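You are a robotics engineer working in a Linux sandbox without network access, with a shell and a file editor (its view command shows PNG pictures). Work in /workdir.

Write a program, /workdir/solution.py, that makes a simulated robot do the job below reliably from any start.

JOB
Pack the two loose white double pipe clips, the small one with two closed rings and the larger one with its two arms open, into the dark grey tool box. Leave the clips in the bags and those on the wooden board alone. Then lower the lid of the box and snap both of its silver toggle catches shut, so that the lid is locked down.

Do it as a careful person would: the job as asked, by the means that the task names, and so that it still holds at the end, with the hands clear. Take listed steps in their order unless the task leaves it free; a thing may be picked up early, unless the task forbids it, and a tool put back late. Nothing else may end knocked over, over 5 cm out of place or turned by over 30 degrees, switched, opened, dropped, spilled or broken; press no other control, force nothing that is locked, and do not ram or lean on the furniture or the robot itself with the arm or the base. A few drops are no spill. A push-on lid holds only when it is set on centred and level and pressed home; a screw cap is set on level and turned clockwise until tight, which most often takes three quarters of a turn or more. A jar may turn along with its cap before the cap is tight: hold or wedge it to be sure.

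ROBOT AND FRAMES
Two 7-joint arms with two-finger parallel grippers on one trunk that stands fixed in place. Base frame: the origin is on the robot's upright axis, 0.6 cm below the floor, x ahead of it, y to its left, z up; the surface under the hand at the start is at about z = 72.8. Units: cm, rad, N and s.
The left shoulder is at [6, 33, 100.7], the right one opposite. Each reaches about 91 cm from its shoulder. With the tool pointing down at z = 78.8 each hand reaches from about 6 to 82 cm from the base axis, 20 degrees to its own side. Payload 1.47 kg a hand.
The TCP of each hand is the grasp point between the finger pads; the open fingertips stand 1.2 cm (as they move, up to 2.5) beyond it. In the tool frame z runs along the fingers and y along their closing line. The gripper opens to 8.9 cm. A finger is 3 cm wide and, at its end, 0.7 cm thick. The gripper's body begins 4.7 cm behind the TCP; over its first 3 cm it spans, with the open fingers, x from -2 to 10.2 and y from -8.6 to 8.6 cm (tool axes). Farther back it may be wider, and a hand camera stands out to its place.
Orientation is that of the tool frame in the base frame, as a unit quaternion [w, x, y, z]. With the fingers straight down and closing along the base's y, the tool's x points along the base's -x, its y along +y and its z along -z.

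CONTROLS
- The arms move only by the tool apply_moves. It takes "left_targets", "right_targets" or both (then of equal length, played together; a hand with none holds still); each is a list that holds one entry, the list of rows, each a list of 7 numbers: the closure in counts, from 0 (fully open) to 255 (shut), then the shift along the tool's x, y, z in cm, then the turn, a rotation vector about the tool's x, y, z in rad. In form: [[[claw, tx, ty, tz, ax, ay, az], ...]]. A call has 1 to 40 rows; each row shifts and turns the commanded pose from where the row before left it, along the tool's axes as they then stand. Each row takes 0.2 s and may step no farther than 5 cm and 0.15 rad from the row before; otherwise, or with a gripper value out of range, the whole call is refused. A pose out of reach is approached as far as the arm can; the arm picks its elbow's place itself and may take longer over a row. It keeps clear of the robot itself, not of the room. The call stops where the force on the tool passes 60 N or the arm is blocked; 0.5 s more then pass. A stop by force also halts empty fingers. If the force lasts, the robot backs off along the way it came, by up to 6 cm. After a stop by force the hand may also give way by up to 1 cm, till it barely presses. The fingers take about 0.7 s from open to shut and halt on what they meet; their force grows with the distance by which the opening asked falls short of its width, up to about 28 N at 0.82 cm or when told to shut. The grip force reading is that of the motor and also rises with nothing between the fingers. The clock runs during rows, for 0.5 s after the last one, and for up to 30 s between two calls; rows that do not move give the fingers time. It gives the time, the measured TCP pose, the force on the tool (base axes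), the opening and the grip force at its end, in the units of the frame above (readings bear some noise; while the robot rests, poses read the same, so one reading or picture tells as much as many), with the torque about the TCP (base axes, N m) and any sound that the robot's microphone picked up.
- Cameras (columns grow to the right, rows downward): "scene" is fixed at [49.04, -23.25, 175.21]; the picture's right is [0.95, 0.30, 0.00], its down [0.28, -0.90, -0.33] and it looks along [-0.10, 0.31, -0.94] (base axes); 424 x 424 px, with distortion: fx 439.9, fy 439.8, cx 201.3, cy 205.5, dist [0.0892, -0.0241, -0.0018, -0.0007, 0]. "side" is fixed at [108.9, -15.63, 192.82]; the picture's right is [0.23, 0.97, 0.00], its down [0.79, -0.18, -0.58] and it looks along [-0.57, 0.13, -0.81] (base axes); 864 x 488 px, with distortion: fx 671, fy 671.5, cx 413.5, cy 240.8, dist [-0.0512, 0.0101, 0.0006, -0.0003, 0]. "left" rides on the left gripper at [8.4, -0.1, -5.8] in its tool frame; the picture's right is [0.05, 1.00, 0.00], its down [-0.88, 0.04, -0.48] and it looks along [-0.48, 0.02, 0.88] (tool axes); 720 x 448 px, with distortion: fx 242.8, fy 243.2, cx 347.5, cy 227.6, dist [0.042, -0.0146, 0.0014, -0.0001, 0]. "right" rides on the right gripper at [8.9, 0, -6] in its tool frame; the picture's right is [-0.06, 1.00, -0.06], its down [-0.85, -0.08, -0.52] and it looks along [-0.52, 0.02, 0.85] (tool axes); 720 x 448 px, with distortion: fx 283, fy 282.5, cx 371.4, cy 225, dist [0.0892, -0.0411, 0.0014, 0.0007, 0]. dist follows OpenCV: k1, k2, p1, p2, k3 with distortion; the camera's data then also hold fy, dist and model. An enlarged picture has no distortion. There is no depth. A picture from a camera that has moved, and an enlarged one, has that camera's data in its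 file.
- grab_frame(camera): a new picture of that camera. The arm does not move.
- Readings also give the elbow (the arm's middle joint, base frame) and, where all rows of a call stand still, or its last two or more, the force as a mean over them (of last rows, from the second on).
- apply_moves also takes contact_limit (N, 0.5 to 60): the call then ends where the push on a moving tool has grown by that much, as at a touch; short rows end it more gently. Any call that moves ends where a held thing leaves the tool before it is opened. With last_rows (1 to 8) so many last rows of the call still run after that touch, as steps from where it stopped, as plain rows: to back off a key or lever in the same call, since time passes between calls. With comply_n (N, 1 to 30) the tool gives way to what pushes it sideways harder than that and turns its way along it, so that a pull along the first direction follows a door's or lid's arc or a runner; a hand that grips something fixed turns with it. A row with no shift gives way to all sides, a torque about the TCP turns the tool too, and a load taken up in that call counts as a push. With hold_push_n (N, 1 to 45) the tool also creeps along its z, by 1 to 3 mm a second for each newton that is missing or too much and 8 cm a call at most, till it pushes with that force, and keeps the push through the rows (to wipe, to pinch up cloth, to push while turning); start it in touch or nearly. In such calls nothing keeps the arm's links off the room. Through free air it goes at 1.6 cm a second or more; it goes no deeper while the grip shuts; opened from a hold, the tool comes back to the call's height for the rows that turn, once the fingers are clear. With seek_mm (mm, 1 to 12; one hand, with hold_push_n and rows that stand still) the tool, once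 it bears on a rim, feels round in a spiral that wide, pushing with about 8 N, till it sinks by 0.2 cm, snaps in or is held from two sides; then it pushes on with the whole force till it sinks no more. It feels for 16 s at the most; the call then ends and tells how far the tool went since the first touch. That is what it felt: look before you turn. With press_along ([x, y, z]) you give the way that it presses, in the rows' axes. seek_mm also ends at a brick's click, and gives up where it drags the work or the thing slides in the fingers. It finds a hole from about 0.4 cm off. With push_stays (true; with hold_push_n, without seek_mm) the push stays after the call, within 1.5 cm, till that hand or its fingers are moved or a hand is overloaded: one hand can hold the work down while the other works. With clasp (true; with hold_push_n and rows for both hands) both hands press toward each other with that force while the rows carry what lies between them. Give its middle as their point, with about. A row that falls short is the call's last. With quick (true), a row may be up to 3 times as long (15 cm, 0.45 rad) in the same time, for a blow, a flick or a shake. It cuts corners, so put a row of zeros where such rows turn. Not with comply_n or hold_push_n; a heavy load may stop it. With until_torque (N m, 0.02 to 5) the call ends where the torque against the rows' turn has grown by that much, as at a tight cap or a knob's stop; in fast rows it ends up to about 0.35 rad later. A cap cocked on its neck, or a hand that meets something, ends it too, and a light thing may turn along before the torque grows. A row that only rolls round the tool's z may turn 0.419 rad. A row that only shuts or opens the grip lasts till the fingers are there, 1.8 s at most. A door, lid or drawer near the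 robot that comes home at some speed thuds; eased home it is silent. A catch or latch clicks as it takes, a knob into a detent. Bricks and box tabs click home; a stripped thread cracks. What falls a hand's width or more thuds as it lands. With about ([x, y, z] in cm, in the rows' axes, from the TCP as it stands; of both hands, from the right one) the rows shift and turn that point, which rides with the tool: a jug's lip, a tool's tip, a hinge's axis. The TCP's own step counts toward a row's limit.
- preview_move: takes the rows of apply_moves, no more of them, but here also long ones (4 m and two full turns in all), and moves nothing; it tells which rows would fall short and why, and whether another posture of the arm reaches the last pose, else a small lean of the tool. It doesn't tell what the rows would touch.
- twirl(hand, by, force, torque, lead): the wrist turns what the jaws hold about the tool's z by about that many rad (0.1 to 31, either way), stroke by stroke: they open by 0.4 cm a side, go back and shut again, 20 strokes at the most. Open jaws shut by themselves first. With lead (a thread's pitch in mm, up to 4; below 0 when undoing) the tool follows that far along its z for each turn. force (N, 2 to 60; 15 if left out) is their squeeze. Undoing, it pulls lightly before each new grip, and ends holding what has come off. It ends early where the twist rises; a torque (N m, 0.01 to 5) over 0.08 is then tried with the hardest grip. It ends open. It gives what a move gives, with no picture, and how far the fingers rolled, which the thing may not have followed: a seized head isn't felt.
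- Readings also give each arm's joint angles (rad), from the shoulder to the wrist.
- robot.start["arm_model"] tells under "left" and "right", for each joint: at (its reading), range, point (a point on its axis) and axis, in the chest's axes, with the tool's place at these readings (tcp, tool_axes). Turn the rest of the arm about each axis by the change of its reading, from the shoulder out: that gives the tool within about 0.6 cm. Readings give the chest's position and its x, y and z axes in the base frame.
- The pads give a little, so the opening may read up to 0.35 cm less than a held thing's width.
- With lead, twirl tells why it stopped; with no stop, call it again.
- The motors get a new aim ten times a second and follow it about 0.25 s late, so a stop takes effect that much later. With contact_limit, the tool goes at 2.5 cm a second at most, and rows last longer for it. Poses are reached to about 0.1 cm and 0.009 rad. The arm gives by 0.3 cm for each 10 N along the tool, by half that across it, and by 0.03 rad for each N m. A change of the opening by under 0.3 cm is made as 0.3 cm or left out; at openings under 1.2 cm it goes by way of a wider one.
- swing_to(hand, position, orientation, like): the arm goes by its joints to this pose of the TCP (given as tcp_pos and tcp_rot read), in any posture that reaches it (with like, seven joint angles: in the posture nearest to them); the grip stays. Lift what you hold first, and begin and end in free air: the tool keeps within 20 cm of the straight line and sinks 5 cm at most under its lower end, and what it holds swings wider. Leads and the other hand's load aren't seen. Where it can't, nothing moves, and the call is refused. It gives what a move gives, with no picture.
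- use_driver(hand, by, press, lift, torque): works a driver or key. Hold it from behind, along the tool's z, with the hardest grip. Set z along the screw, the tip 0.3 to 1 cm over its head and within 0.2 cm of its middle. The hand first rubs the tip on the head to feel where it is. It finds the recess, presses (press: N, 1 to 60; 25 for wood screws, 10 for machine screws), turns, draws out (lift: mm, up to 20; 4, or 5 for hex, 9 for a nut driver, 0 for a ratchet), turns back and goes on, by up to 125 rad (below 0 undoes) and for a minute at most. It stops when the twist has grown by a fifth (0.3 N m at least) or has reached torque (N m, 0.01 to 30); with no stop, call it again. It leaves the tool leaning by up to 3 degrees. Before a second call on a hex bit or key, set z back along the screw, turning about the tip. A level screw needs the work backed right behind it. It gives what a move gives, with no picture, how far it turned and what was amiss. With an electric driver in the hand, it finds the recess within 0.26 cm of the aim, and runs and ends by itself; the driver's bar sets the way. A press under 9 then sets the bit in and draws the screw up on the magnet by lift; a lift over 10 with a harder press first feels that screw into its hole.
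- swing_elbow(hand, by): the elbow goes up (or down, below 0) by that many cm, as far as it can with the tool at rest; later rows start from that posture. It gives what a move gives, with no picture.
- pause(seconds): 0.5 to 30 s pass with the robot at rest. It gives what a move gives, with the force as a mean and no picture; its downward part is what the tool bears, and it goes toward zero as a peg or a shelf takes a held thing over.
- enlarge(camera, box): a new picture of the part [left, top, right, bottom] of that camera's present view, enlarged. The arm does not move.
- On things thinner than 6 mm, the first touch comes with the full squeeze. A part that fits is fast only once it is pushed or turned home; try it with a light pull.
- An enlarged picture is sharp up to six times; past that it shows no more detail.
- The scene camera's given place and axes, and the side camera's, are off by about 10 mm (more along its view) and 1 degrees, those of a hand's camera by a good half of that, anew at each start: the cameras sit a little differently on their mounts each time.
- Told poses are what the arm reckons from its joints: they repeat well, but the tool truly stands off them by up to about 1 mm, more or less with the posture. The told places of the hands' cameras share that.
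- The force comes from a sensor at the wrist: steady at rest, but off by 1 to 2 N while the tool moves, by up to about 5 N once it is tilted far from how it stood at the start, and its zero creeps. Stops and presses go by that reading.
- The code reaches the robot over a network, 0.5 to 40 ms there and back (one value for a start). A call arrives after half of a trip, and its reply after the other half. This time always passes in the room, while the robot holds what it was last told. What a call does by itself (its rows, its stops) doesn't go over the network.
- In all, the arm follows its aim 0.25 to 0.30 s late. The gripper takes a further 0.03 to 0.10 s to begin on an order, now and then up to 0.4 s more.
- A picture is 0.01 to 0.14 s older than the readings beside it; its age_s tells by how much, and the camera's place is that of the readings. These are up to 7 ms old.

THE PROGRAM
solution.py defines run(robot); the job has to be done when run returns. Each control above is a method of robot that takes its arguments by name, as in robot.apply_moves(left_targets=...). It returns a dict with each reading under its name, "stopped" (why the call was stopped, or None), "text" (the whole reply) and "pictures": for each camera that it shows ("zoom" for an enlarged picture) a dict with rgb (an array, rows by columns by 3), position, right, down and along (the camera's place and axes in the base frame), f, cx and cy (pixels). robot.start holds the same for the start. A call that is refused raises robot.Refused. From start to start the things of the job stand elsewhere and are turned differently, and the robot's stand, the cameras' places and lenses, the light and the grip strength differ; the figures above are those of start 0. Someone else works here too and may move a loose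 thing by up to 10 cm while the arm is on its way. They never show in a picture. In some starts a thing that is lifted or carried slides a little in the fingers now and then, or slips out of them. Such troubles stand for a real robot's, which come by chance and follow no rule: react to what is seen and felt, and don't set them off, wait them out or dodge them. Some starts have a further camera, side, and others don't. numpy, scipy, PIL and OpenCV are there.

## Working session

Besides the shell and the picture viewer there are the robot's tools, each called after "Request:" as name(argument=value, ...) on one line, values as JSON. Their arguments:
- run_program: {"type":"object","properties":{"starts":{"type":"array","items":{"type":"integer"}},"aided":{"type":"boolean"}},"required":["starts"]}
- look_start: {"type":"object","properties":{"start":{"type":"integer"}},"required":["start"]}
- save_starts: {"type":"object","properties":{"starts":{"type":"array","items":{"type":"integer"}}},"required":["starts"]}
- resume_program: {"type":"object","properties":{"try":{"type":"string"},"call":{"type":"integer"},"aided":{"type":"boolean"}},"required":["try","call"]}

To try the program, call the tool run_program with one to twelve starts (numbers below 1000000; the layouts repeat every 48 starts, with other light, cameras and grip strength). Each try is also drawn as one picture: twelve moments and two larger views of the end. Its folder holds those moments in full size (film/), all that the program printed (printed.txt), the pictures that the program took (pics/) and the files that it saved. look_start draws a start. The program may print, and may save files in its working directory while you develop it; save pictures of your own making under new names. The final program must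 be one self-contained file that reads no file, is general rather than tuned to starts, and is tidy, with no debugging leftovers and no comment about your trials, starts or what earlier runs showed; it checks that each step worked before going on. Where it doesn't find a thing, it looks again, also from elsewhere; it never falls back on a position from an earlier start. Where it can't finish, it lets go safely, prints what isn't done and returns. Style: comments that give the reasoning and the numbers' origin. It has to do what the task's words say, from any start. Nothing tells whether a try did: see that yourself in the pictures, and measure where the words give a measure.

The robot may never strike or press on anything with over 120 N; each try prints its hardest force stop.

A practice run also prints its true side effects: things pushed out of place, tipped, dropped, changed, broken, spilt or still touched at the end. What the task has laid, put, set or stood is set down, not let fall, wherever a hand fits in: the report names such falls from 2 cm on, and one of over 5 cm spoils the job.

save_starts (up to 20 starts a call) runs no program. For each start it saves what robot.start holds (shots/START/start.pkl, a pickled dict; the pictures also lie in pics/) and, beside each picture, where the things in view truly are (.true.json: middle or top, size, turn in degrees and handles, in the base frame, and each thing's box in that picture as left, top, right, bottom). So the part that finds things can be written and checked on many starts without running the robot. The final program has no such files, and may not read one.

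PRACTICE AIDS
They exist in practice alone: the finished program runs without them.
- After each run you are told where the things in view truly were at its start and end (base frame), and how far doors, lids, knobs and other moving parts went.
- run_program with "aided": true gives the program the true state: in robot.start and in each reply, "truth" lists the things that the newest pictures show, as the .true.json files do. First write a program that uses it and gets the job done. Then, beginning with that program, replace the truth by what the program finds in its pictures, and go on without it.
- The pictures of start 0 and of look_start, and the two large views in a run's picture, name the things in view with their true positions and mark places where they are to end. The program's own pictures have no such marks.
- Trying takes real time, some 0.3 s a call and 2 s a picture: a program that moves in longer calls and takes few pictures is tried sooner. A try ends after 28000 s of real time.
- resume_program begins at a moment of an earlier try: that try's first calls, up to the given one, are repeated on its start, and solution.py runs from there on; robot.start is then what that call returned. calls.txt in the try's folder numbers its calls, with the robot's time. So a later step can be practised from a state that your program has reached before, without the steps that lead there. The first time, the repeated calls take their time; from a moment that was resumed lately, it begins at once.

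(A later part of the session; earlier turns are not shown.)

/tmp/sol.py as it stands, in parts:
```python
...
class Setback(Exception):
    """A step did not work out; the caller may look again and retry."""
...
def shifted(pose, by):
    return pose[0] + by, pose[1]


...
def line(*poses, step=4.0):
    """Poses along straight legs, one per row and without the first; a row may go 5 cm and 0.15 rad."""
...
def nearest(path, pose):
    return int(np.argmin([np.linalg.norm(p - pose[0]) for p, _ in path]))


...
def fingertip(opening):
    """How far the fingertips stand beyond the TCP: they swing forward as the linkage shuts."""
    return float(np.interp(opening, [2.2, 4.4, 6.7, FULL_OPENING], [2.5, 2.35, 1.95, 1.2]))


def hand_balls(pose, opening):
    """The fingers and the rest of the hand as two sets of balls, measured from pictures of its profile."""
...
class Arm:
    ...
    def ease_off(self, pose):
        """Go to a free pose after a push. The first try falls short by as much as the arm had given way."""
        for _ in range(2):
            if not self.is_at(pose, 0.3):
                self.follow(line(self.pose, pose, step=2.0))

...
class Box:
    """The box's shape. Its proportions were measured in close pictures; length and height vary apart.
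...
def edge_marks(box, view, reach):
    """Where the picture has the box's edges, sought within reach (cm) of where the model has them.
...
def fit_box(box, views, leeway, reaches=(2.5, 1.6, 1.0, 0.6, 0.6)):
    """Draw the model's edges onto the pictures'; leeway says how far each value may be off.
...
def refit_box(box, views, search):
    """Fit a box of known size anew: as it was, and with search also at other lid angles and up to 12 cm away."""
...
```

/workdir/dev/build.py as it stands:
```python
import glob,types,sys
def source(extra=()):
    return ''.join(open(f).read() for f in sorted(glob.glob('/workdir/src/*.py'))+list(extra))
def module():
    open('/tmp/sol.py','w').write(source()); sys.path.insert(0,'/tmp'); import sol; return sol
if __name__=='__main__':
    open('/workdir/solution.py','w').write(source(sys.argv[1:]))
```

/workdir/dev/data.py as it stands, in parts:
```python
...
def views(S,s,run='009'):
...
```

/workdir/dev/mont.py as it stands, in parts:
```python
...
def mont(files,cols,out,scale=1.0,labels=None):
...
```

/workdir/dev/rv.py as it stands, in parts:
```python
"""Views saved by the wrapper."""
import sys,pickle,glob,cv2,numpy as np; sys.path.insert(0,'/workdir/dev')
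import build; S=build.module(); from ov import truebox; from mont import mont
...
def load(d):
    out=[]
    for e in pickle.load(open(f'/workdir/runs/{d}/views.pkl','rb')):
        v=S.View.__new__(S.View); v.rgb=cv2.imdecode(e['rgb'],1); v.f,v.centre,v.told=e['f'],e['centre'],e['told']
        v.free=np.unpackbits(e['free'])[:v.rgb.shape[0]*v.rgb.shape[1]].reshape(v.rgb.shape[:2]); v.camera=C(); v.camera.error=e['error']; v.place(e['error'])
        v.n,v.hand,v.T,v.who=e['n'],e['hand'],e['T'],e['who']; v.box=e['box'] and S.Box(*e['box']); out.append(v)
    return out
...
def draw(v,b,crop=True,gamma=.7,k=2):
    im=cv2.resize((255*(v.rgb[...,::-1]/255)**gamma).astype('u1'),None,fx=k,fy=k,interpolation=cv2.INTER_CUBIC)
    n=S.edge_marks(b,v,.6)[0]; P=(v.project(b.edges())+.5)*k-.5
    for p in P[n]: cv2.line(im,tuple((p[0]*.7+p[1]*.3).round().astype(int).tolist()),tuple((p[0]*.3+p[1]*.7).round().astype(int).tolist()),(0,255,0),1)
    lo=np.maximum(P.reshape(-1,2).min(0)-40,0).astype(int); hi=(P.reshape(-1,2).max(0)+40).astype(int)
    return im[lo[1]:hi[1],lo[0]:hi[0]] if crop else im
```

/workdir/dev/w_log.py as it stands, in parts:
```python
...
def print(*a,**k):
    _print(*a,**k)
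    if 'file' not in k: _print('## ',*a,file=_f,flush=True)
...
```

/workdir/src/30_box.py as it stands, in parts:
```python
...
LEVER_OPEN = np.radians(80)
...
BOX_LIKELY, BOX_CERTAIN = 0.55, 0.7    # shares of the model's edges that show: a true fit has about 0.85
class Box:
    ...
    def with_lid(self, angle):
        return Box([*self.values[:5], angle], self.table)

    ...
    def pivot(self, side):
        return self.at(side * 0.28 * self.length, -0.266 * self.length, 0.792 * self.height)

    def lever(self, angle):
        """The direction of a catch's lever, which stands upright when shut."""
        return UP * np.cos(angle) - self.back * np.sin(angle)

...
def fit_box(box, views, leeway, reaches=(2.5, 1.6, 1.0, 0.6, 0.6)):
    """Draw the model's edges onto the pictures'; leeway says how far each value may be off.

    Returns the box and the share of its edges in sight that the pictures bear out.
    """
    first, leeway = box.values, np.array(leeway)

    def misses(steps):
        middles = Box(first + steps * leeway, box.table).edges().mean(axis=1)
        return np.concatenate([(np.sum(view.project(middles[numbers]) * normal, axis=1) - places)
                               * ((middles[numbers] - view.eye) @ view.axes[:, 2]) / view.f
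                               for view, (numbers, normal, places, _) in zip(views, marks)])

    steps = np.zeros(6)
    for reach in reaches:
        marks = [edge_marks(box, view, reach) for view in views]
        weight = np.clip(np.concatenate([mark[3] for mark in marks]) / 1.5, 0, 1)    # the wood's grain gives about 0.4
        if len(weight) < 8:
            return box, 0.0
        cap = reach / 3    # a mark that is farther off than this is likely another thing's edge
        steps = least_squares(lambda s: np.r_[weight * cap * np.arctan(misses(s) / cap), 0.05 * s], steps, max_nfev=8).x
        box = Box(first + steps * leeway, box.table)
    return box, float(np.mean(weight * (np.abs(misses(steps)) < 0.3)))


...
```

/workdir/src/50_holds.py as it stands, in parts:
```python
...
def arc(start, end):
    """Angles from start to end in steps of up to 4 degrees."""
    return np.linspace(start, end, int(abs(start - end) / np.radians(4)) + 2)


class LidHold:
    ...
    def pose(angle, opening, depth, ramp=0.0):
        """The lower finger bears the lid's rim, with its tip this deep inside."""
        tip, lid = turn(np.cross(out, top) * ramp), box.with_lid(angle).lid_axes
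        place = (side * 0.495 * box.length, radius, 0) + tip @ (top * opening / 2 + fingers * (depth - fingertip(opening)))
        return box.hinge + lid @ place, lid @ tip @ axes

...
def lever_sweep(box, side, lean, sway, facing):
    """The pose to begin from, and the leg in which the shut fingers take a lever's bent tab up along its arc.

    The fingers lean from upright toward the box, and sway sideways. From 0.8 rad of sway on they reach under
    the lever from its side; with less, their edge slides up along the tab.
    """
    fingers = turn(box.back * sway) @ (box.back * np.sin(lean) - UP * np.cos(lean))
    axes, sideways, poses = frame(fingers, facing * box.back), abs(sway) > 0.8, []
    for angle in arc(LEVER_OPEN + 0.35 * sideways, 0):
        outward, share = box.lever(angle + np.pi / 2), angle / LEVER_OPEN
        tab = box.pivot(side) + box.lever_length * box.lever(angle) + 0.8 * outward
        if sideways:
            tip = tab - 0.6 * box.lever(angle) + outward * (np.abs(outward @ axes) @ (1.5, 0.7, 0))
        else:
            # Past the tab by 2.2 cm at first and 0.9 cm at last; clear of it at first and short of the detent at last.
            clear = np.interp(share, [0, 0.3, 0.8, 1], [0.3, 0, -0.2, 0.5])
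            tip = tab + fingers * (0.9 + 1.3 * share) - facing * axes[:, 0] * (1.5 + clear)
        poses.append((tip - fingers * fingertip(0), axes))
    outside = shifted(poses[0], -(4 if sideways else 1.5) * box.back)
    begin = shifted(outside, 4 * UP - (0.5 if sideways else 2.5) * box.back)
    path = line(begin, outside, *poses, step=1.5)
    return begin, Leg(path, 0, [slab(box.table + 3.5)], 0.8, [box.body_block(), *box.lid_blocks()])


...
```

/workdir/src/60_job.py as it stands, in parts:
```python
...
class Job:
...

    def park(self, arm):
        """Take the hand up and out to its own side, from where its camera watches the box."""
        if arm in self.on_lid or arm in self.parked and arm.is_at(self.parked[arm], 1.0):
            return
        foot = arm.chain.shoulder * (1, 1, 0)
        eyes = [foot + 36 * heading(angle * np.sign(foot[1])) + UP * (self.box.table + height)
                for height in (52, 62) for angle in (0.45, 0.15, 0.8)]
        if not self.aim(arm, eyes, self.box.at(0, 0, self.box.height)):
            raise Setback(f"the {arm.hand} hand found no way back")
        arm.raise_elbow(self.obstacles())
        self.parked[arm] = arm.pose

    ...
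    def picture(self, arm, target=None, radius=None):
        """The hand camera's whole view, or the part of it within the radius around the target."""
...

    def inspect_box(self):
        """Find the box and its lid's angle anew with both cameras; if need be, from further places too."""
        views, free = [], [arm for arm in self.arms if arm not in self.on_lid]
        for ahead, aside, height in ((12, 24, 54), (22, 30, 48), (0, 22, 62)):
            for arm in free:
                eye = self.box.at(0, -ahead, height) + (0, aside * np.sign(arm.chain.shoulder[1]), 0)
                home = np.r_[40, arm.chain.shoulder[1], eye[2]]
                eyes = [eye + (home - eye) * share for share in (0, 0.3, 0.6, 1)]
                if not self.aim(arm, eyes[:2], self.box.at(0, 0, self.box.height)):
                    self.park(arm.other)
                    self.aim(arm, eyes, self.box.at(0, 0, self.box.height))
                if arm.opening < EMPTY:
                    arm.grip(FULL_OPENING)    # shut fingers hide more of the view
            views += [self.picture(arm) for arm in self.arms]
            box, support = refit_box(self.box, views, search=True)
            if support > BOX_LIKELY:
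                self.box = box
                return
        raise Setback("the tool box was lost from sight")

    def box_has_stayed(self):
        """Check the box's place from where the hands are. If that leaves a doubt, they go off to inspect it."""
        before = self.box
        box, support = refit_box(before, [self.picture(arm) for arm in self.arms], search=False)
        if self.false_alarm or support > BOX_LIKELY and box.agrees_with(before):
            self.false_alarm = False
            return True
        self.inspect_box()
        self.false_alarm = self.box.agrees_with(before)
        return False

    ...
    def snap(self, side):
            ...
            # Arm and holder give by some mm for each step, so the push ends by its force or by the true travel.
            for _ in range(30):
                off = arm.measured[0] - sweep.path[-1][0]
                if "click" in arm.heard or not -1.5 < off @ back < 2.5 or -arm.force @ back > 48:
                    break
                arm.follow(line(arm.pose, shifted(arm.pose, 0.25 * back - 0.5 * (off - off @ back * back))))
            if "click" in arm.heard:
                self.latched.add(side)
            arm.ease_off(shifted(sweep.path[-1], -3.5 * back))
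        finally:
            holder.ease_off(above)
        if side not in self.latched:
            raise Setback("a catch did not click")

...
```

```bash
cd /workdir && cat dev/mont.py | head -20; cat > /tmp/a.py <<'E'
import sys; sys.path.insert(0,'/workdir/dev')
from rv import *
V=load('027_start13475'); v=V[24:26]; b=v[0].box
f,s=S.refit_box(b,v,False); print(f.values,s)
for x in v:
    n,_,_,c=S.edge_marks(f,x,.6); print(len(n),np.clip(c/1.5,0,1).mean())
g=S.Box([59.39,6.82,.89/57.3,44.73,12.22,0],b.table)
for x in v:
    n,_,_,c=S.edge_marks(g,x,.6); print(len(n))
ims=[draw(x,y,False,k=1) for y in (f,g) for x in v]
ims=[cv2.resize(i,(720,448)) for i in ims]
cv2.imwrite('/tmp/m.png',np.vstack([np.hstack(ims[:2]),np.hstack(ims[2:])]))
E
python3 /tmp/a.py
```

```text
import sys,cv2,numpy as np
def mont(files,cols,out,scale=1.0,labels=None):
    ims=[cv2.imread(f) if isinstance(f,str) else f for f in files]
    ims=[cv2.resize(i,None,fx=scale,fy=scale,interpolation=cv2.INTER_AREA if scale<1 else cv2.INTER_CUBIC) for i in ims]
    h=max(i.shape[0] for i in ims);w=max(i.shape[1] for i in ims)
    rows=(len(ims)+cols-1)//cols
    M=np.zeros((rows*h,cols*w,3),np.uint8)
    for k,i in enumerate(ims):
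        if i.ndim==2: i=cv2.cvtColor(i,cv2.COLOR_GRAY2BGR)
        i=np.ascontiguousarray(i)
        if labels: cv2.putText(i,str(labels[k]),(4,16),0,0.55,(0,255,255),1,cv2.LINE_AA)
        M[k//cols*h:k//cols*h+i.shape[0],k%cols*w:k%cols*w+i.shape[1]]=i
    cv2.imwrite(out,M)
if __name__=='__main__':
    mont(sys.argv[4:],int(sys.argv[2]),sys.argv[1],float(sys.argv[3]),[f.split('/')[-3]+'/'+f.split('/')[-1][:-4] for f in sys.argv[4:]])
[65.54 12.27 -0.01 44.73 12.22  0.99] 0.6209160565415468
8 0.06332828039152827
27 0.9746660770019041
3
9
```

View /tmp/m.png

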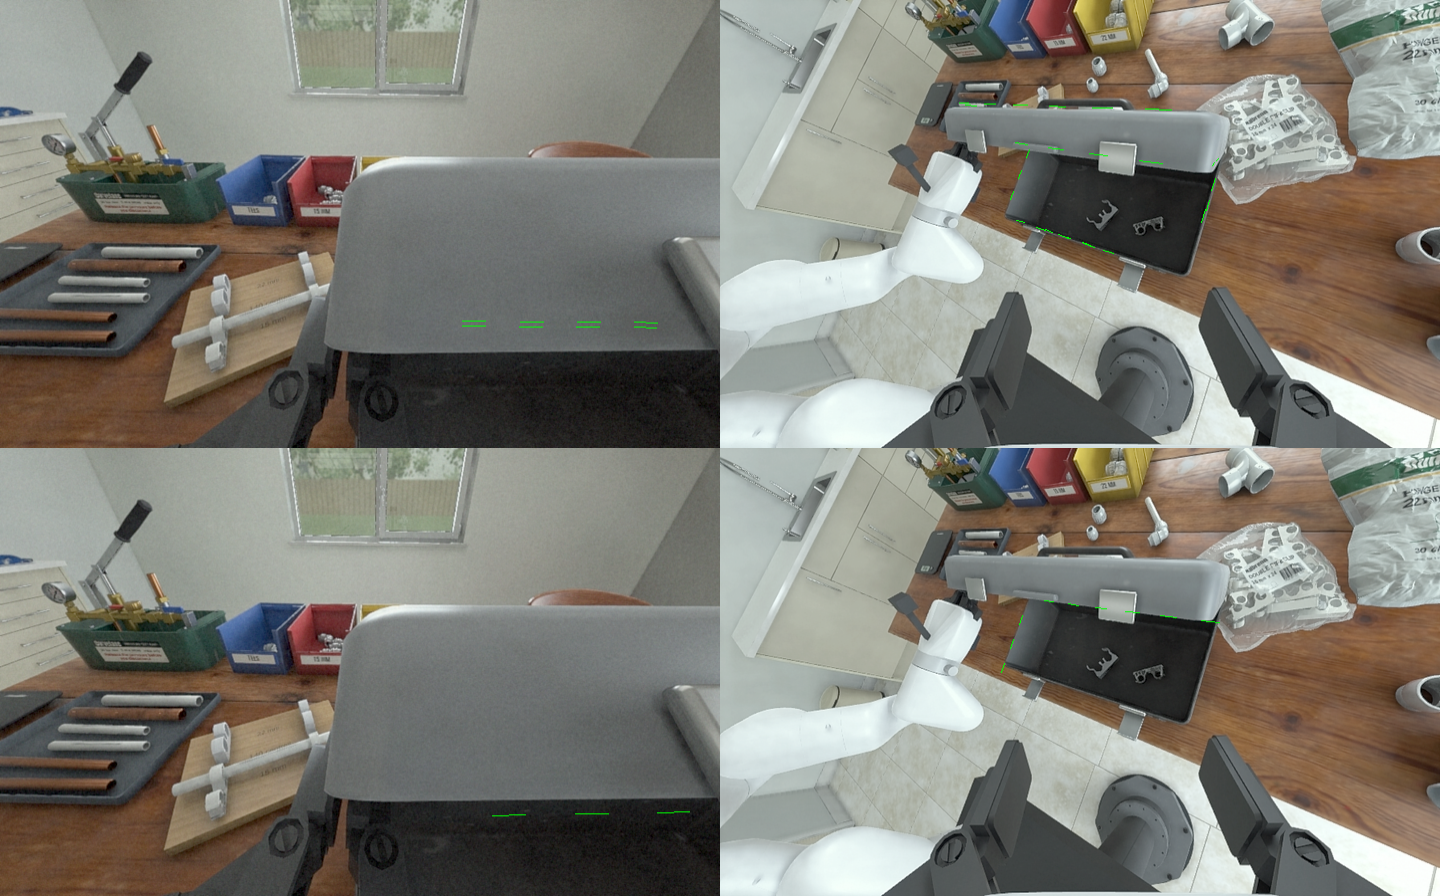

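```bash
cd /workdir && cat > /tmp/a.py <<'E'
import sys,os; sys.path.insert(0,'/workdir/dev')
from rv import *
import collections
st=collections.defaultdict(list)
for d in sorted(os.listdir('/workdir/runs')):
    if d[:3] not in('019','025','027') or not os.path.exists(f'/workdir/runs/{d}/views.pkl'): continue
    V=load(d)
    for i,(a,b) in enumerate(zip(V,V[1:])):
        if a.hand=='left' and b.hand=='right' and b.n==a.n+1 and a.who[0] in('inspect_box','box_has_stayed'):
            held=.5<a.box.lid<1.5
            if d.endswith('13475') and a.n>100: continue
            vs=[a,b]
            if held: vs=[max(vs,key=lambda v:v.eye[2])]
            f,s=S.refit_box(a.box,vs,False)
            n=sum(len(S.edge_marks(f,x,.6)[0]) for x in vs)
            st[a.who[0],a.who[1] if a.who[0][0]=='b' else '','held' if held else 'shut' if a.box.lid<.3 else 'open'].append((n,s))
for k,x in st.items():
    x=np.array(x); print(k,len(x),'n',np.percentile(x[:,0],[0,10,50,100]),'sup',np.sort(x[:,1])[:9],np.median(x[:,1]).round(2))
E
python3 /tmp/a.py
```

```text
('box_has_stayed', 'carry_to_box', 'open') 63 n [28.  46.4 54.  63. ] sup [0.58 0.58 0.63 0.65 0.65 0.66 0.67 0.68 0.68] 0.79
('inspect_box', '', 'open') 45 n [ 62.  85.  98. 108.] sup [0.47 0.71 0.74 0.8  0.82 0.82 0.82 0.84 0.84] 0.86
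('box_has_stayed', 'lower_lid', 'open') 35 n [37.  52.8 61.  92. ] sup [0.62 0.62 0.64 0.64 0.65 0.66 0.7  0.7  0.71] 0.74
('inspect_box', '', 'shut') 53 n [28. 32. 36. 42.] sup [0.74 0.74 0.77 0.77 0.78 0.79 0.8  0.82 0.82] 0.93
('inspect_box', '', 'held') 5 n [28.  30.8 36.  37. ] sup [0.61 0.68 0.71 0.75 0.91] 0.71
```

```bash
cd /workdir && cat > /tmp/a.py <<'E'
import sys,os; sys.path.insert(0,'/workdir/dev')
from rv import *
ims=[]
for d in sorted(os.listdir('/workdir/runs')):
    if d[:3] not in('017','018','019','025','027') or not os.path.exists(f'/workdir/runs/{d}/views.pkl'): continue
    if 'pinch' not in d and 'op 3.0' not in open(f'/workdir/runs/{d}/log.txt').read(): continue
    V=load(d)
    for i,(a,b) in enumerate(zip(V,V[1:])):
        if a.hand=='left' and b.hand=='right' and b.n==a.n+1 and a.who[0]=='inspect_box' and .5<a.box.lid<1.5:
            if d.endswith('13475') and a.n>100: continue
            vs=[max([a,b],key=lambda v:v.eye[2])]
            f,s=S.refit_box(a.box,vs,False); g,t=S.fit_box(a.box,vs,(2,2,.1,.01,.01,.001),(1.6,1,.6,.6))
            print(d,(f.values-a.box.values)*[1,1,57,1,1,57],round(s,2),(g.values-a.box.values)*[1,1,57,1,1,57],round(t,2),vs[0].T.get('lid'),vs[0].T.get('B'),a.box.values[:2])
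            ims.append(cv2.resize(draw(vs[0],g,True,k=2),(480,400)))
mont(ims[:6],3,'/tmp/m.png')
E
python3 /tmp/a.py
```

```text
017_start27 [-0.05 -0.21  0.31  0.    0.01  1.49] 0.75 [-0.03 -0.24  0.26  0.    0.01 -0.  ] 0.67 55.5 ((53.3, 37.3), -75.0, 0) [53.48 37.46]
018_start16 [0.08 0.11 0.17 0.01 0.03 1.32] 0.81 [ 0.19  0.12 -0.15  0.01  0.03  0.13] 0.82 55.1 ((59.9, 16.5), -83.0, 0) [59.92 16.49]
018_start22 [-0.11 -0.44 -0.13 -0.   -0.    1.95] 0.81 [ 0.6  -0.38  1.7  -0.    0.01  0.05] 0.57 55.7 ((58.1, 11.8), -84.0, 0) [58.22 12.07]
027_start10590 [-0.02  0.08 -0.02 -0.    0.    0.58] 0.91 [ 0.03  0.09 -0.06  0.    0.01  0.21] 0.97 None None [59.43  8.5 ]
027_start13475 [-0.04 -0.02 -0.62 -0.   -0.    2.57] 0.75 [ 0.09 -0.12 -0.08  0.01  0.02  0.2 ] 0.64 None None [65.6 12.3]
027_start5768 [ 0.18 -0.45 -0.95 -0.    0.    2.67] 0.68 [ 0.15 -0.39 -0.56 -0.    0.    0.03] 0.67 None None [59.56 19.93]
027_start6741 [0.08 0.17 0.34 0.   0.01 0.81] 0.61 [ 0.1   0.15  0.14  0.    0.01 -0.  ] 0.79 None None [55.2  15.64]
027_start8669 [-0.04 -0.19  0.02 -0.    0.01  2.2 ] 0.71 [ 0.36 -0.24  1.04  0.    0.01  0.11] 0.7 None None [52.96 21.26]
```

View /tmp/m.png

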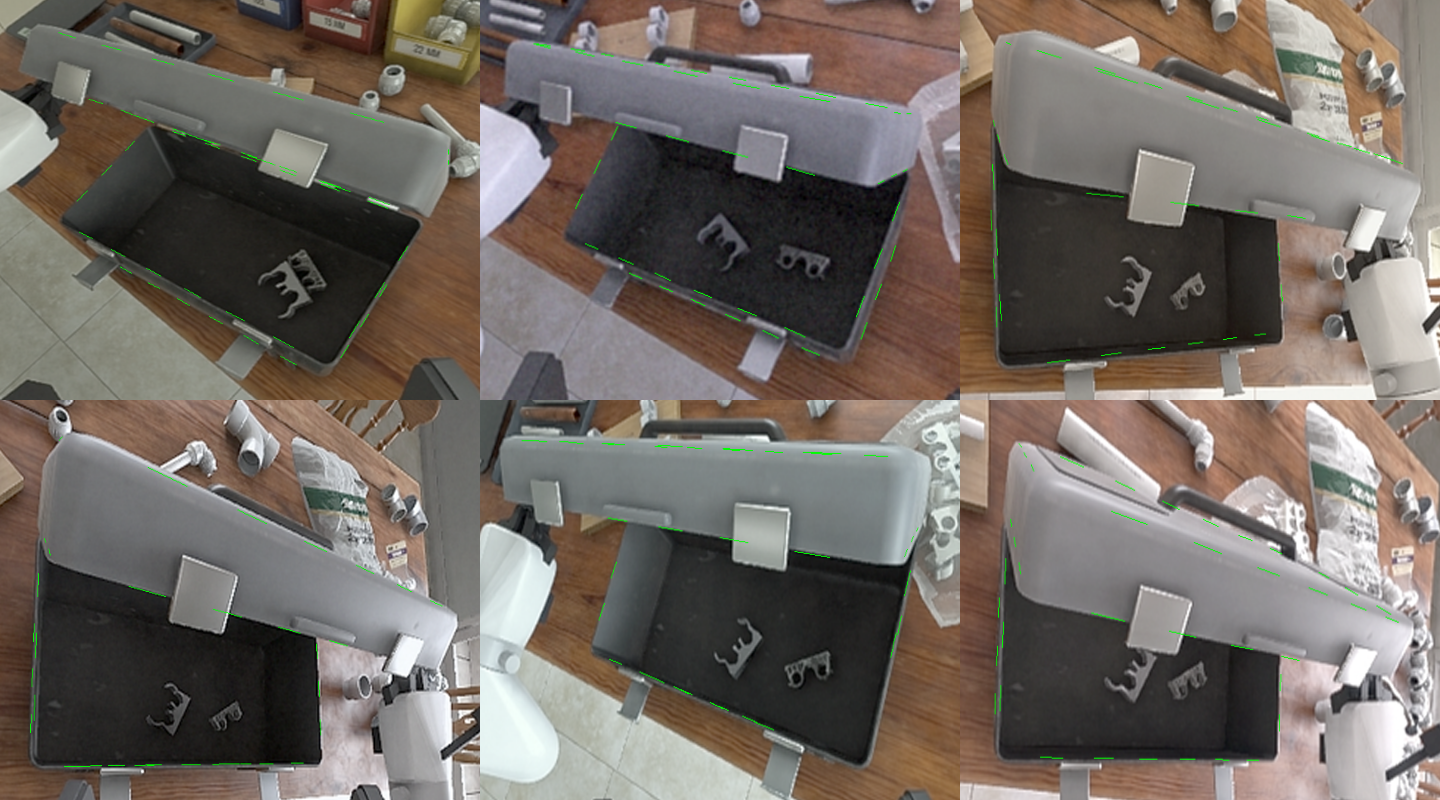

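```bash
cd /workdir && python3 - <<'E'
import sys; sys.path.insert(0,'dev'); from ed import sub, between
sub('src/30_box.py',
'''    return box, float(np.mean(weight * (np.abs(misses(steps)) < 0.3)))
''','''    # A few pieces may match by chance; a fair view of the box has 28 or more.
    return box, float(np.sum(weight * (np.abs(misses(steps)) < 0.3)) / max(len(weight), 28))
''')
sub('src/60_job.py',
'''            views += [self.picture(arm) for arm in self.arms]
            box, support = refit_box(self.box, views, search=True)
            if support > BOX_LIKELY:
                self.box = box
''','''            views += [self.picture(arm) for arm in free]
            # A box that is held by its lid cannot have gone far, and the hand tells the lid's angle best.
            box, support = refit_box(self.box, views, search=not self.on_lid)
            if support > BOX_LIKELY:
                self.box = box.with_lid(self.box.lid) if self.on_lid else box
''',
'''"""Find the box and its lid's angle anew with both cameras; if need be, from further places too."""''',
'''"""Find the box and its lid's angle anew with the free hands' cameras; if need be, from further places too."""''',
'''    def park(self, arm):
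''','''    def park(self, arm, make_way=True):
''',
'''            raise Setback(f"the {arm.hand} hand found no way back")
        arm.raise_elbow''','''            if not make_way:
                raise Setback(f"the {arm.hand} hand found no way back")
            for each in (arm.other, arm):    # the other arm may be barring the way
                self.park(each, make_way=False)
        arm.raise_elbow''',
'''            arm.ease_off(shifted(sweep.path[-1], -3.5 * back))
''','''            arm.ease_off(shifted(sweep.path[nearest(sweep.path, arm.pose)], -3.5 * back))
''')
sub('src/50_holds.py',
'''    for angle in arc(LEVER_OPEN + 0.35 * sideways, 0):
''','''    # Points along the four edges of the shut fingers, counted from their tip.
    edges = np.array([(x, y * (0.7 if back < 1.3 else 1.2), -back)
                      for x in (-1.5, 1.5) for y in (-1, 1) for back in np.arange(0, 5, 0.2)]) @ axes.T
    at_lever = edges[np.abs(edges @ box.along) < box.lever_width / 2]
    for angle in arc(LEVER_OPEN + 0.2 * sideways, 0):
''',
'''            tip = tab - 0.6 * box.lever(angle) + outward * (np.abs(outward @ axes) @ (1.5, 0.7, 0))
''','''            tip = tab - 0.6 * box.lever(angle) - outward * (at_lever @ outward).min()
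''')
E
cat > dev/e_sweep.py <<'E'
"""Quasi-static lever under each sweep: least angle that avoids penetration, and how end-on the contact is."""
import sys; sys.path.insert(0,'/workdir/dev')
import numpy as np,itertools, build; S=build.module()
np.set_printoptions(precision=1,suppress=True,linewidth=200)
def pen(b,a,pose):
    r=np.linspace(1,b.lever_length,20); o=np.interp(r,[b.lever_length-1.2,b.lever_length],[.15,.8])
    P=(b.pivot(1)+r[:,None]*b.lever(a)+o[:,None]*b.lever(a+np.pi/2))[:,None]+np.linspace(-.5,.5,15)[:,None]*b.lever_width*b.along
    L=(P.reshape(-1,3)-pose[0])@pose[1]; back=S.fingertip(0)-L[:,2]
    return np.minimum(np.minimum(1.5-abs(L[:,0]),np.where(back<1.3,.7,1.2)-abs(L[:,1])),back).max()
for H in (10.7,14.3):
  b=S.Box([55,0,0,3.3*H,H,0],80)
  for lean,sway in itertools.product((.25,.4,.55),(.95,1.2)):
    begin,leg=S.lever_sweep(b,1,lean,sway,1); path=S.line(begin,*leg.path,step=.1); a=S.LEVER_OPEN; first=None; worst=0
    for k,p in enumerate(path):
        a0=a
        while pen(b,a,p)>0 and a>-.3: a-=.005
        if a<a0 and first is None: first=S.nearest(leg.path,p)
        worst=max(worst,a0-a)
    print(H,lean,sway,'first touch row',first-len(leg.path)+len(S.arc(S.LEVER_OPEN+.2,0)),'jump',round(np.degrees(worst)),'end',round(np.degrees(a),1),'low',min((lambda f:(f[:,2]-f[:,3]).min())(S.hand_balls(p,0)[0]) for p in path).round(1)-80)
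E
python3 dev/e_sweep.py
```

```text
10.7 0.25 0.95 first touch row 4 jump 1 end 0.4 low 4.400000000000006
10.7 0.25 1.2 first touch row 4 jump 2 end 0.1 low 5.0
10.7 0.4 0.95 first touch row 3 jump 2 end 0.4 low 4.299999999999997
10.7 0.4 1.2 first touch row 4 jump 1 end 0.1 low 4.900000000000006
10.7 0.55 0.95 first touch row 3 jump 1 end 0.6 low 4.200000000000003
10.7 0.55 1.2 first touch row 3 jump 2 end 0.1 low 4.900000000000006
14.3 0.25 0.95 first touch row 3 jump 1 end 0.4 low 6.799999999999997
14.3 0.25 1.2 first touch row 4 jump 1 end 0.1 low 7.599999999999994
14.3 0.4 0.95 first touch row 3 jump 1 end -0.2 low 6.700000000000003
14.3 0.4 1.2 first touch row 3 jump 1 end 0.6 low 7.5
14.3 0.55 0.95 first touch row 3 jump 1 end 0.1 low 6.599999999999994
14.3 0.55 1.2 first touch row 3 jump 1 end 0.4 low 7.5
```

```bash
cd /workdir && python3 dev/build.py dev/w_log.py; for d in runs/027*; do echo -n "${d#runs/027_start}: "; grep match_clips $d/log.txt | sed 's/.*match_clips \(.\)[a-z]* [a-z]* \[ *\([-0-9.]*\) *\([-0-9.]*\).*like \([0-9.]*\).*/\1 \2,\3 \4/' | paste -sd'|'; done; grep -B8 "may have been" runs/027_start2884/log.txt | grep refit
```

```text
10590: s 61.87,-27.47 0.90|s 61.95,-27.28 0.88|s 56.26,-2.77 0.89|l 44.67,-24.79 0.92|l 44.76,-24.63 0.86|l 56.27,8.74 0.94
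11552: s 47.23,-27.22 0.87|s 47.11,-27.29 0.82|s 62.46,4.04 0.88|l 58.11,-20.75 0.95|l 58.17,-20.83 0.86|l 61.08,14.05 0.93
12514: s 50.99,-36.25 0.89|s 51.17,-36.26 0.89|s 47.32,-6.74 0.85|l 49.14,-22.28 0.92|l 49.32,-22.24 0.83|l 50.32,4.41 0.89
13475: s 61.88,-32.99 0.92|s 61.91,-32.99 0.88|s 63.01,0.98 0.90|l 53.18,-24.32 0.94|l 53.21,-24.5 0.89|l 62.64,12.51 0.90
1923: s 52.37,-24.92 0.92|s 52.38,-24.94 0.85|s 45.26,-8.66 0.90|l 50.77,-32.78 0.96|l 50.66,-32.93 0.89|l 47.15,2.57 0.92
2884: s 38.43,-43.42 0.90|s 38.33,-43.46 0.86|s 47.5,2.07 0.89|l 43.57,-21.82 0.91|l 43.6,-22. 0.87|l 46.18,12.92 0.91
3846: s 49.95,-16.57 0.90|s 49.94,-16.25 0.87|s 60.7,5.24 0.93|l 60.27,-14.02 0.95|l 60.32,-14.11 0.83|l 57.81,15.77 0.89
5768: s 52.77,-19.7 0.87|s 52.76,-19.8 0.83|s 61.53,9.74 0.91|l 60.06,-8.77 0.95|l 59.96,-8.63 0.89|l 59.63,19.83 0.93
6741: s 56.66,-15.87 0.88|s 56.46,-15.65 0.77|s 53.5,0.25 0.90|l 50.44,-35.87 0.94|l 50.66,-35.91 0.91|l 52.33,12.58 0.94
7705: s 63.89,-42.81 0.87|s 63.88,-42.74 0.84|s 52.16,5.19 0.86|l 45.42,-33.1 0.92|l 45.29,-33.1 0.85|l 53.29,17.2 0.89
8669: s 54.2,-12.49 0.85|s 54.17,-12.42 0.83|s 51.59,10.06 0.90|l 44.13,-30.41 0.94|l 44.1,-30.47 0.88|l 50.31,20.83 0.92
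960: s 56.6,-10.69 0.94|s 56.76,-10.5 0.80|s 56.6,0.53 0.89|l 42.67,-20.59 0.94|l 42.73,-20.51 0.90|l 52.75,10.29 0.92
   > refit_box [ 48.21  12.68  -6.36  41.71  12.1  108.48] z79.17 sup 0.72 (0.1s)
   > refit_box [ 48.66  12.69  -4.98  41.7   12.1  104.44] z79.17 sup 0.85 (0.1s)
```

Request:
run_program(starts=[2884,13475,14407,14419,14423,14427,14434], aided=true)

```text
start 2884: the program ran to its end; ended at 276 s after 171 calls; force stops 0; side effects: none; picture: runs/029_start2884/film.png
truly, at the start (base frame, cm): small double pipe clip middle [38.3, -43.0, 79.9], turned -144.0 degrees; tool box top [48.6, 12.6, 79.5], turned -95.0 degrees; large double pipe clip middle [43.6, -21.8, 79.9], turned 167.0 degrees; tool box lid middle [66.5, 11.0, 101.4], turned to 105.0 degrees (shut 0.0, open 105.0); left tool box catch middle [35.9, 25.4, 88.6], turned to 80.0 degrees (shut 0.0, open 80.0); right tool box catch middle [33.8, 2.1, 88.6], turned to 80.0 degrees (shut 0.0, open 80.0)
truly, at the end (base frame, cm): small double pipe clip middle [48.2, 2.2, 80.3], turned 55.0 degrees; tool box top [48.7, 12.6, 79.5], turned -95.0 degrees; large double pipe clip middle [46.1, 12.8, 80.3], turned -35.0 degrees; tool box lid middle [48.2, 12.6, 95.3], turned to -0.0 degrees (shut 0.0, open 105.0); left tool box catch middle [38.1, 25.3, 91.4], turned to 0.0 degrees (shut 0.0, open 80.0); right tool box catch middle [36.0, 2.0, 91.4], turned to 0.0 degrees (shut 0.0, open 80.0)
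truly, parts that move: tool box lid turns from 0 (shut) to 105 (open) degrees: 105 at the start, -0 to 105 on the way, -0 at the end; left tool box catch turns from 0 (shut) to 80 (open) degrees: 80 at the start, 0 to 80 on the way, 0 at the end; right tool box catch turns from 0 (shut) to 80 (open) degrees: 80 at the start, 0 to 80 on the way, 0 at the end; large loose clip right lid turns from 0 (shut) to 150 (open) degrees: 70 at the start, 70 to 70 on the way, 70 at the end; small loose clip left lid turns from 0 (shut) to 150 (open) degrees: -0 at the start, -0 to -0 on the way, -0 at the end; large loose clip left lid turns from 0 (shut) to 150 (open) degrees: 97 at the start, 97 to 97 on the way, 97 at the end; small clip jaw turns from -5 (shut) to 20 (open) degrees: -5 at the start, -5 to -5 on the way, -5 at the end; small loose clip right lid turns from 0 (shut) to 150 (open) degrees: -0 at the start, -0 to -0 on the way, -0 at the end
Setback: the box may have been moved.
Both clips are in the box, the lid is down and both catches have clicked shut.

start 13475: the program ran to its end; ended at 270 s after 175 calls; force stops 0; side effects: none; picture: runs/029_start13475/film.png
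truly, at the start (base frame, cm): small double pipe clip middle [62.2, -33.2, 79.7], turned 60.0 degrees; tool box top [65.6, 12.2, 79.4], turned -90.0 degrees; large double pipe clip middle [53.3, -24.3, 79.8], turned 84.0 degrees; tool box lid middle [84.6, 12.3, 102.2], turned to 105.0 degrees (shut 0.0, open 105.0); left tool box catch middle [50.8, 24.6, 88.6], turned to 80.0 degrees (shut 0.0, open 80.0); right tool box catch middle [51.0, -0.5, 88.6], turned to 80.0 degrees (shut 0.0, open 80.0)
truly, at the end (base frame, cm): small double pipe clip middle [63.1, 2.0, 80.1], turned 120.0 degrees; tool box top [65.6, 12.9, 79.4], turned -90.0 degrees; large double pipe clip middle [62.8, 13.3, 80.2], turned -27.0 degrees; tool box lid middle [65.1, 12.9, 95.4], turned to -0.0 degrees (shut 0.0, open 105.0); left tool box catch middle [53.2, 25.5, 91.4], turned to 0.0 degrees (shut 0.0, open 80.0); right tool box catch middle [53.1, 0.5, 91.4], turned to 0.0 degrees (shut 0.0, open 80.0)
truly, parts that move: tool box lid turns from 0 (shut) to 105 (open) degrees: 105 at the start, -0 to 105 on the way, -0 at the end; left tool box catch turns from 0 (shut) to 80 (open) degrees: 80 at the start, 0 to 80 on the way, 0 at the end; right tool box catch turns from 0 (shut) to 80 (open) degrees: 80 at the start, 0 to 80 on the way, 0 at the end; small loose clip left lid turns from 0 (shut) to 150 (open) degrees: -0 at the start, -0 to -0 on the way, -0 at the end; small clip jaw turns from -5 (shut) to 20 (open) degrees: -5 at the start, -5 to -5 on the way, -5 at the end; small loose clip right lid turns from 0 (shut) to 150 (open) degrees: -0 at the start, -0 to -0 on the way, -0 at the end; large loose clip left lid turns from 0 (shut) to 150 (open) degrees: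 97 at the start, 97 to 97 on the way, 97 at the end; large clip jaw turns from -5 (shut) to 20 (open) degrees: -5 at the start, -5 to -5 on the way, -5 at the end
Both clips are in the box, the lid is down and both catches have clicked shut.

start 14407: the program ran to its end; ended at 257 s after 159 calls; force stops 0; side effects: none; picture: runs/029_start14407/film.png
truly, at the start (base frame, cm): small double pipe clip middle [46.7, -33.6, 72.6], turned -91.0 degrees; tool box top [50.2, -5.7, 72.3], turned 66.0 degrees; large double pipe clip middle [61.9, -42.7, 72.7], turned -74.0 degrees; tool box lid middle [35.7, 0.6, 92.1], turned to 105.0 degrees (shut 0.0, open 105.0); left tool box catch middle [57.2, -19.7, 81.0], turned to 80.0 degrees (shut 0.0, open 80.0); right tool box catch middle [65.2, -1.3, 81.0], turned to 80.0 degrees (shut 0.0, open 80.0)
truly, at the end (base frame, cm): small double pipe clip middle [47.2, -13.0, 73.0], turned 97.0 degrees; tool box top [50.2, -5.7, 72.3], turned 67.0 degrees; large double pipe clip middle [49.8, -3.0, 73.1], turned 96.0 degrees; tool box lid middle [50.6, -5.9, 87.3], turned to -0.0 degrees (shut 0.0, open 105.0); left tool box catch middle [55.5, -18.9, 83.6], turned to 0.0 degrees (shut 0.0, open 80.0); right tool box catch middle [63.3, -0.5, 83.6], turned to 0.0 degrees (shut 0.0, open 80.0)
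truly, parts that move: tool box lid turns from 0 (shut) to 105 (open) degrees: 105 at the start, -0 to 105 on the way, -0 at the end; left tool box catch turns from 0 (shut) to 80 (open) degrees: 80 at the start, 0 to 80 on the way, 0 at the end; right tool box catch turns from 0 (shut) to 80 (open) degrees: 80 at the start, 0 to 80 on the way, 0 at the end; small clip jaw turns from -5 (shut) to 20 (open) degrees: -5 at the start, -5 to -5 on the way, -5 at the end; small loose clip right lid turns from 0 (shut) to 150 (open) degrees: -0 at the start, -0 to -0 on the way, -0 at the end; small loose clip left lid turns from 0 (shut) to 150 (open) degrees: -0 at the start, -0 to -0 on the way, -0 at the end; large clip jaw turns from -5 (shut) to 20 (open) degrees: -5 at the start, -5 to -5 on the way, -5 at the end; large loose clip left lid turns from 0 (shut) to 150 (open) degrees: 97 at the start, 97 to 97 on the way, 97 at the end
Setback: the box may have been moved.
Both clips are in the box, the lid is down and both catches have clicked shut.

start 14419: the program ran to its end; ended at 225 s after 141 calls; force stops 0; side effects: none; picture: runs/029_start14419/film.png
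truly, at the start (base frame, cm): small double pipe clip middle [58.9, -17.2, 71.5], turned -109.0 degrees; tool box top [49.3, 27.9, 71.2], turned -80.0 degrees; large double pipe clip middle [46.6, -31.5, 71.6], turned 64.0 degrees; tool box lid middle [65.5, 30.8, 91.2], turned to 105.0 degrees (shut 0.0, open 105.0); left tool box catch middle [34.9, 36.3, 79.4], turned to 80.0 degrees (shut 0.0, open 80.0); right tool box catch middle [38.7, 15.1, 79.4], turned to 80.0 degrees (shut 0.0, open 80.0)
truly, at the end (base frame, cm): small double pipe clip middle [49.9, 19.6, 71.9], turned -109.0 degrees; tool box top [48.4, 28.1, 71.2], turned -79.0 degrees; large double pipe clip middle [43.9, 29.7, 71.9], turned -169.0 degrees; tool box lid middle [48.0, 28.0, 85.4], turned to -0.0 degrees (shut 0.0, open 105.0); left tool box catch middle [35.8, 36.7, 81.9], turned to 0.0 degrees (shut 0.0, open 80.0); right tool box catch middle [39.8, 15.5, 81.9], turned to 0.0 degrees (shut 0.0, open 80.0); tool box middle [48.4, 28.1, 76.3], turned -79.0 degrees
truly, parts that move: tool box lid turns from 0 (shut) to 105 (open) degrees: 105 at the start, -0 to 105 on the way, -0 at the end; left tool box catch turns from 0 (shut) to 80 (open) degrees: 80 at the start, 0 to 80 on the way, 0 at the end; right tool box catch turns from 0 (shut) to 80 (open) degrees: 80 at the start, 0 to 80 on the way, 0 at the end; small clip jaw turns from -5 (shut) to 20 (open) degrees: -5 at the start, -5 to -5 on the way, -5 at the end; small loose clip right lid turns from 0 (shut) to 150 (open) degrees: -0 at the start, -0 to -0 on the way, -0 at the end; small loose clip left lid turns from 0 (shut) to 150 (open) degrees: -0 at the start, -0 to -0 on the way, -0 at the end; small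 clip jaw turns from -5 (shut) to 20 (open) degrees: -5 at the start, -5 to -5 on the way, -5 at the end; large loose clip right lid turns from 0 (shut) to 150 (open) degrees: 70 at the start, 70 to 70.2 on the way, 70.2 at the end
Both clips are in the box, the lid is down and both catches have clicked shut.

start 14423: the program ran to its end; ended at 181 s after 215 calls; force stops 0; side effects: none; picture: runs/029_start14423/film.png
truly, at the start (base frame, cm): small double pipe clip middle [34.2, -18.4, 79.8], turned 100.0 degrees; tool box top [39.4, 12.6, 79.4], turned -90.0 degrees; large double pipe clip middle [37.0, -34.2, 79.9], turned 164.0 degrees; tool box lid middle [57.5, 12.6, 101.8], turned to 105.0 degrees (shut 0.0, open 105.0); left tool box catch middle [25.6, 24.3, 89.1], turned to 80.0 degrees (shut 0.0, open 80.0); right tool box catch middle [25.5, 1.1, 89.1], turned to 80.0 degrees (shut 0.0, open 80.0)
truly, at the end (base frame, cm): small double pipe clip middle [34.2, -18.3, 79.8], turned 100.0 degrees; tool box top [39.4, 12.6, 79.4], turned -90.0 degrees; large double pipe clip middle [37.0, -34.2, 79.9], turned 164.0 degrees; tool box lid middle [57.5, 12.6, 101.8], turned to 105.0 degrees (shut 0.0, open 105.0); left tool box catch middle [25.6, 24.3, 89.1], turned to 80.0 degrees (shut 0.0, open 80.0); right tool box catch middle [25.5, 1.1, 89.1], turned to 80.0 degrees (shut 0.0, open 80.0)
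truly, parts that move: tool box lid turns from 0 (shut) to 105 (open) degrees: 105 at the start, 105 to 105 on the way, 105 at the end; left tool box catch turns from 0 (shut) to 80 (open) degrees: 80 at the start, 80 to 80 on the way, 80 at the end; right tool box catch turns from 0 (shut) to 80 (open) degrees: 80 at the start, 80 to 80 on the way, 80 at the end; front left small clip lid turns from 0 (shut) to 150 (open) degrees: -0 at the start, -0 to -0 on the way, -0 at the end; front right small clip lid turns from 0 (shut) to 150 (open) degrees: -0 at the start, -0 to -0 on the way, -0 at the end; large clip jaw turns from -5 (shut) to 20 (open) degrees: -5 at the start, -5 to -5 on the way, -5 at the end; large clip jaw turns from -5 (shut) to 20 (open) degrees: -5 at the start, -5 to -5 on the way, -5 at the end; large loose clip left lid turns from 0 (shut) to 150 (open) degrees: 97 at the start, 97 to 97 on the way, 97 at the end
Setback: the box is out of reach.
Setback: the box is out of reach.
Setback: the box is out of reach.
Setback: the box is out of reach.
Setback: the box is out of reach.
Setback: the box is out of reach.
Setback: the box is out of reach.
Not done: pack the small clip; pack the large clip; lower the lid; snap the first catch shut; snap the second catch shut; take the hands away.

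start 14427: the program ran to its end; ended at 283 s after 186 calls; force stops 0; side effects: none; picture: runs/029_start14427/film.png
truly, at the start (base frame, cm): small double pipe clip middle [49.0, -22.7, 78.7], turned 51.0 degrees; tool box top [53.4, 37.4, 78.4], turned -76.0 degrees; large double pipe clip middle [71.5, -25.9, 78.8], turned 80.0 degrees; tool box lid middle [70.6, 41.8, 100.1], turned to 105.0 degrees (shut 0.0, open 105.0); left tool box catch middle [37.3, 45.2, 87.5], turned to 80.0 degrees (shut 0.0, open 80.0); right tool box catch middle [43.1, 22.9, 87.5], turned to 80.0 degrees (shut 0.0, open 80.0)
truly, at the end (base frame, cm): small double pipe clip middle [59.1, 28.5, 79.1], turned 76.0 degrees; tool box top [53.4, 37.9, 78.4], turned -76.0 degrees; large double pipe clip middle [54.5, 31.0, 79.2], turned 44.0 degrees; tool box lid middle [53.0, 37.7, 94.2], turned to -0.0 degrees (shut 0.0, open 105.0); left tool box catch middle [37.4, 45.7, 87.5], turned to 80.0 degrees (shut 0.0, open 80.0); right tool box catch middle [45.1, 23.9, 90.2], turned to 0.0 degrees (shut 0.0, open 80.0); tool box middle [53.4, 37.9, 84.0], turned -76.0 degrees
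truly, parts that move: tool box lid turns from 0 (shut) to 105 (open) degrees: 105 at the start, -0 to 105 on the way, -0 at the end; left tool box catch turns from 0 (shut) to 80 (open) degrees: 80 at the start, 80 to 80 on the way, 80 at the end; right tool box catch turns from 0 (shut) to 80 (open) degrees: 80 at the start, 0 to 80 on the way, 0 at the end; small loose clip left lid turns from 0 (shut) to 150 (open) degrees: -0 at the start, -0 to -0 on the way, -0 at the end; small clip jaw turns from -5 (shut) to 20 (open) degrees: -5 at the start, -5 to -5 on the way, -5 at the end; small loose clip right lid turns from 0 (shut) to 150 (open) degrees: -0 at the start, -0 to -0 on the way, -0 at the end; large loose clip left lid turns from 0 (shut) to 150 (open) degrees: 97 at the start, 97 to 97 on the way, 97 at the end; large loose clip right lid turns from 0 (shut) to 150 (open) degrees: 70 at the start, 70 to 70 on the way, 70 at the end
Setback: a catch is out of reach.
Setback: a catch is out of reach.
Setback: a catch is out of reach.
Setback: a catch is out of reach.
Not done: snap the second catch shut; take the hands away.

start 14434: the program ran to its end; ended at 231 s after 140 calls; force stops 0; side effects: none; picture: runs/029_start14434/film.png
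truly, at the start (base frame, cm): small double pipe clip middle [51.2, -35.9, 74.0], turned 170.0 degrees; tool box top [50.4, 2.0, 73.7], turned 86.0 degrees; large double pipe clip middle [49.4, -22.3, 74.1], turned 67.0 degrees; tool box lid middle [33.8, 3.2, 94.3], turned to 105.0 degrees (shut 0.0, open 105.0); left tool box catch middle [62.3, -9.7, 82.5], turned to 80.0 degrees (shut 0.0, open 80.0); right tool box catch middle [63.9, 11.7, 82.5], turned to 80.0 degrees (shut 0.0, open 80.0)
truly, at the end (base frame, cm): small double pipe clip middle [47.0, -6.5, 74.4], turned -64.0 degrees; tool box top [49.9, 2.1, 73.7], turned 87.0 degrees; large double pipe clip middle [50.0, 4.7, 74.4], turned 58.0 degrees; tool box lid middle [50.3, 2.0, 88.9], turned to -0.0 degrees (shut 0.0, open 105.0); left tool box catch middle [60.1, -9.2, 85.1], turned to 0.0 degrees (shut 0.0, open 80.0); right tool box catch middle [61.1, 12.3, 85.1], turned to 0.0 degrees (shut 0.0, open 80.0)
truly, parts that move: tool box lid turns from 0 (shut) to 105 (open) degrees: 105 at the start, -0 to 105 on the way, -0 at the end; left tool box catch turns from 0 (shut) to 80 (open) degrees: 80 at the start, 0 to 80 on the way, 0 at the end; right tool box catch turns from 0 (shut) to 80 (open) degrees: 80 at the start, 0 to 80 on the way, 0 at the end; small clip jaw turns from -5 (shut) to 20 (open) degrees: -5 at the start, -5 to -5 on the way, -5 at the end; small loose clip right lid turns from 0 (shut) to 150 (open) degrees: -0 at the start, -0 to -0 on the way, -0 at the end; small loose clip left lid turns from 0 (shut) to 150 (open) degrees: -0 at the start, -0 to -0 on the way, -0 at the end; small clip jaw turns from -5 (shut) to 20 (open) degrees: -5 at the start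, -5 to -5 on the way, -5 at the end; large loose clip left lid turns from 0 (shut) to 150 (open) degrees: 97 at the start, 97 to 97 on the way, 97 at the end
Both clips are in the box, the lid is down and both catches have clicked shut.
```

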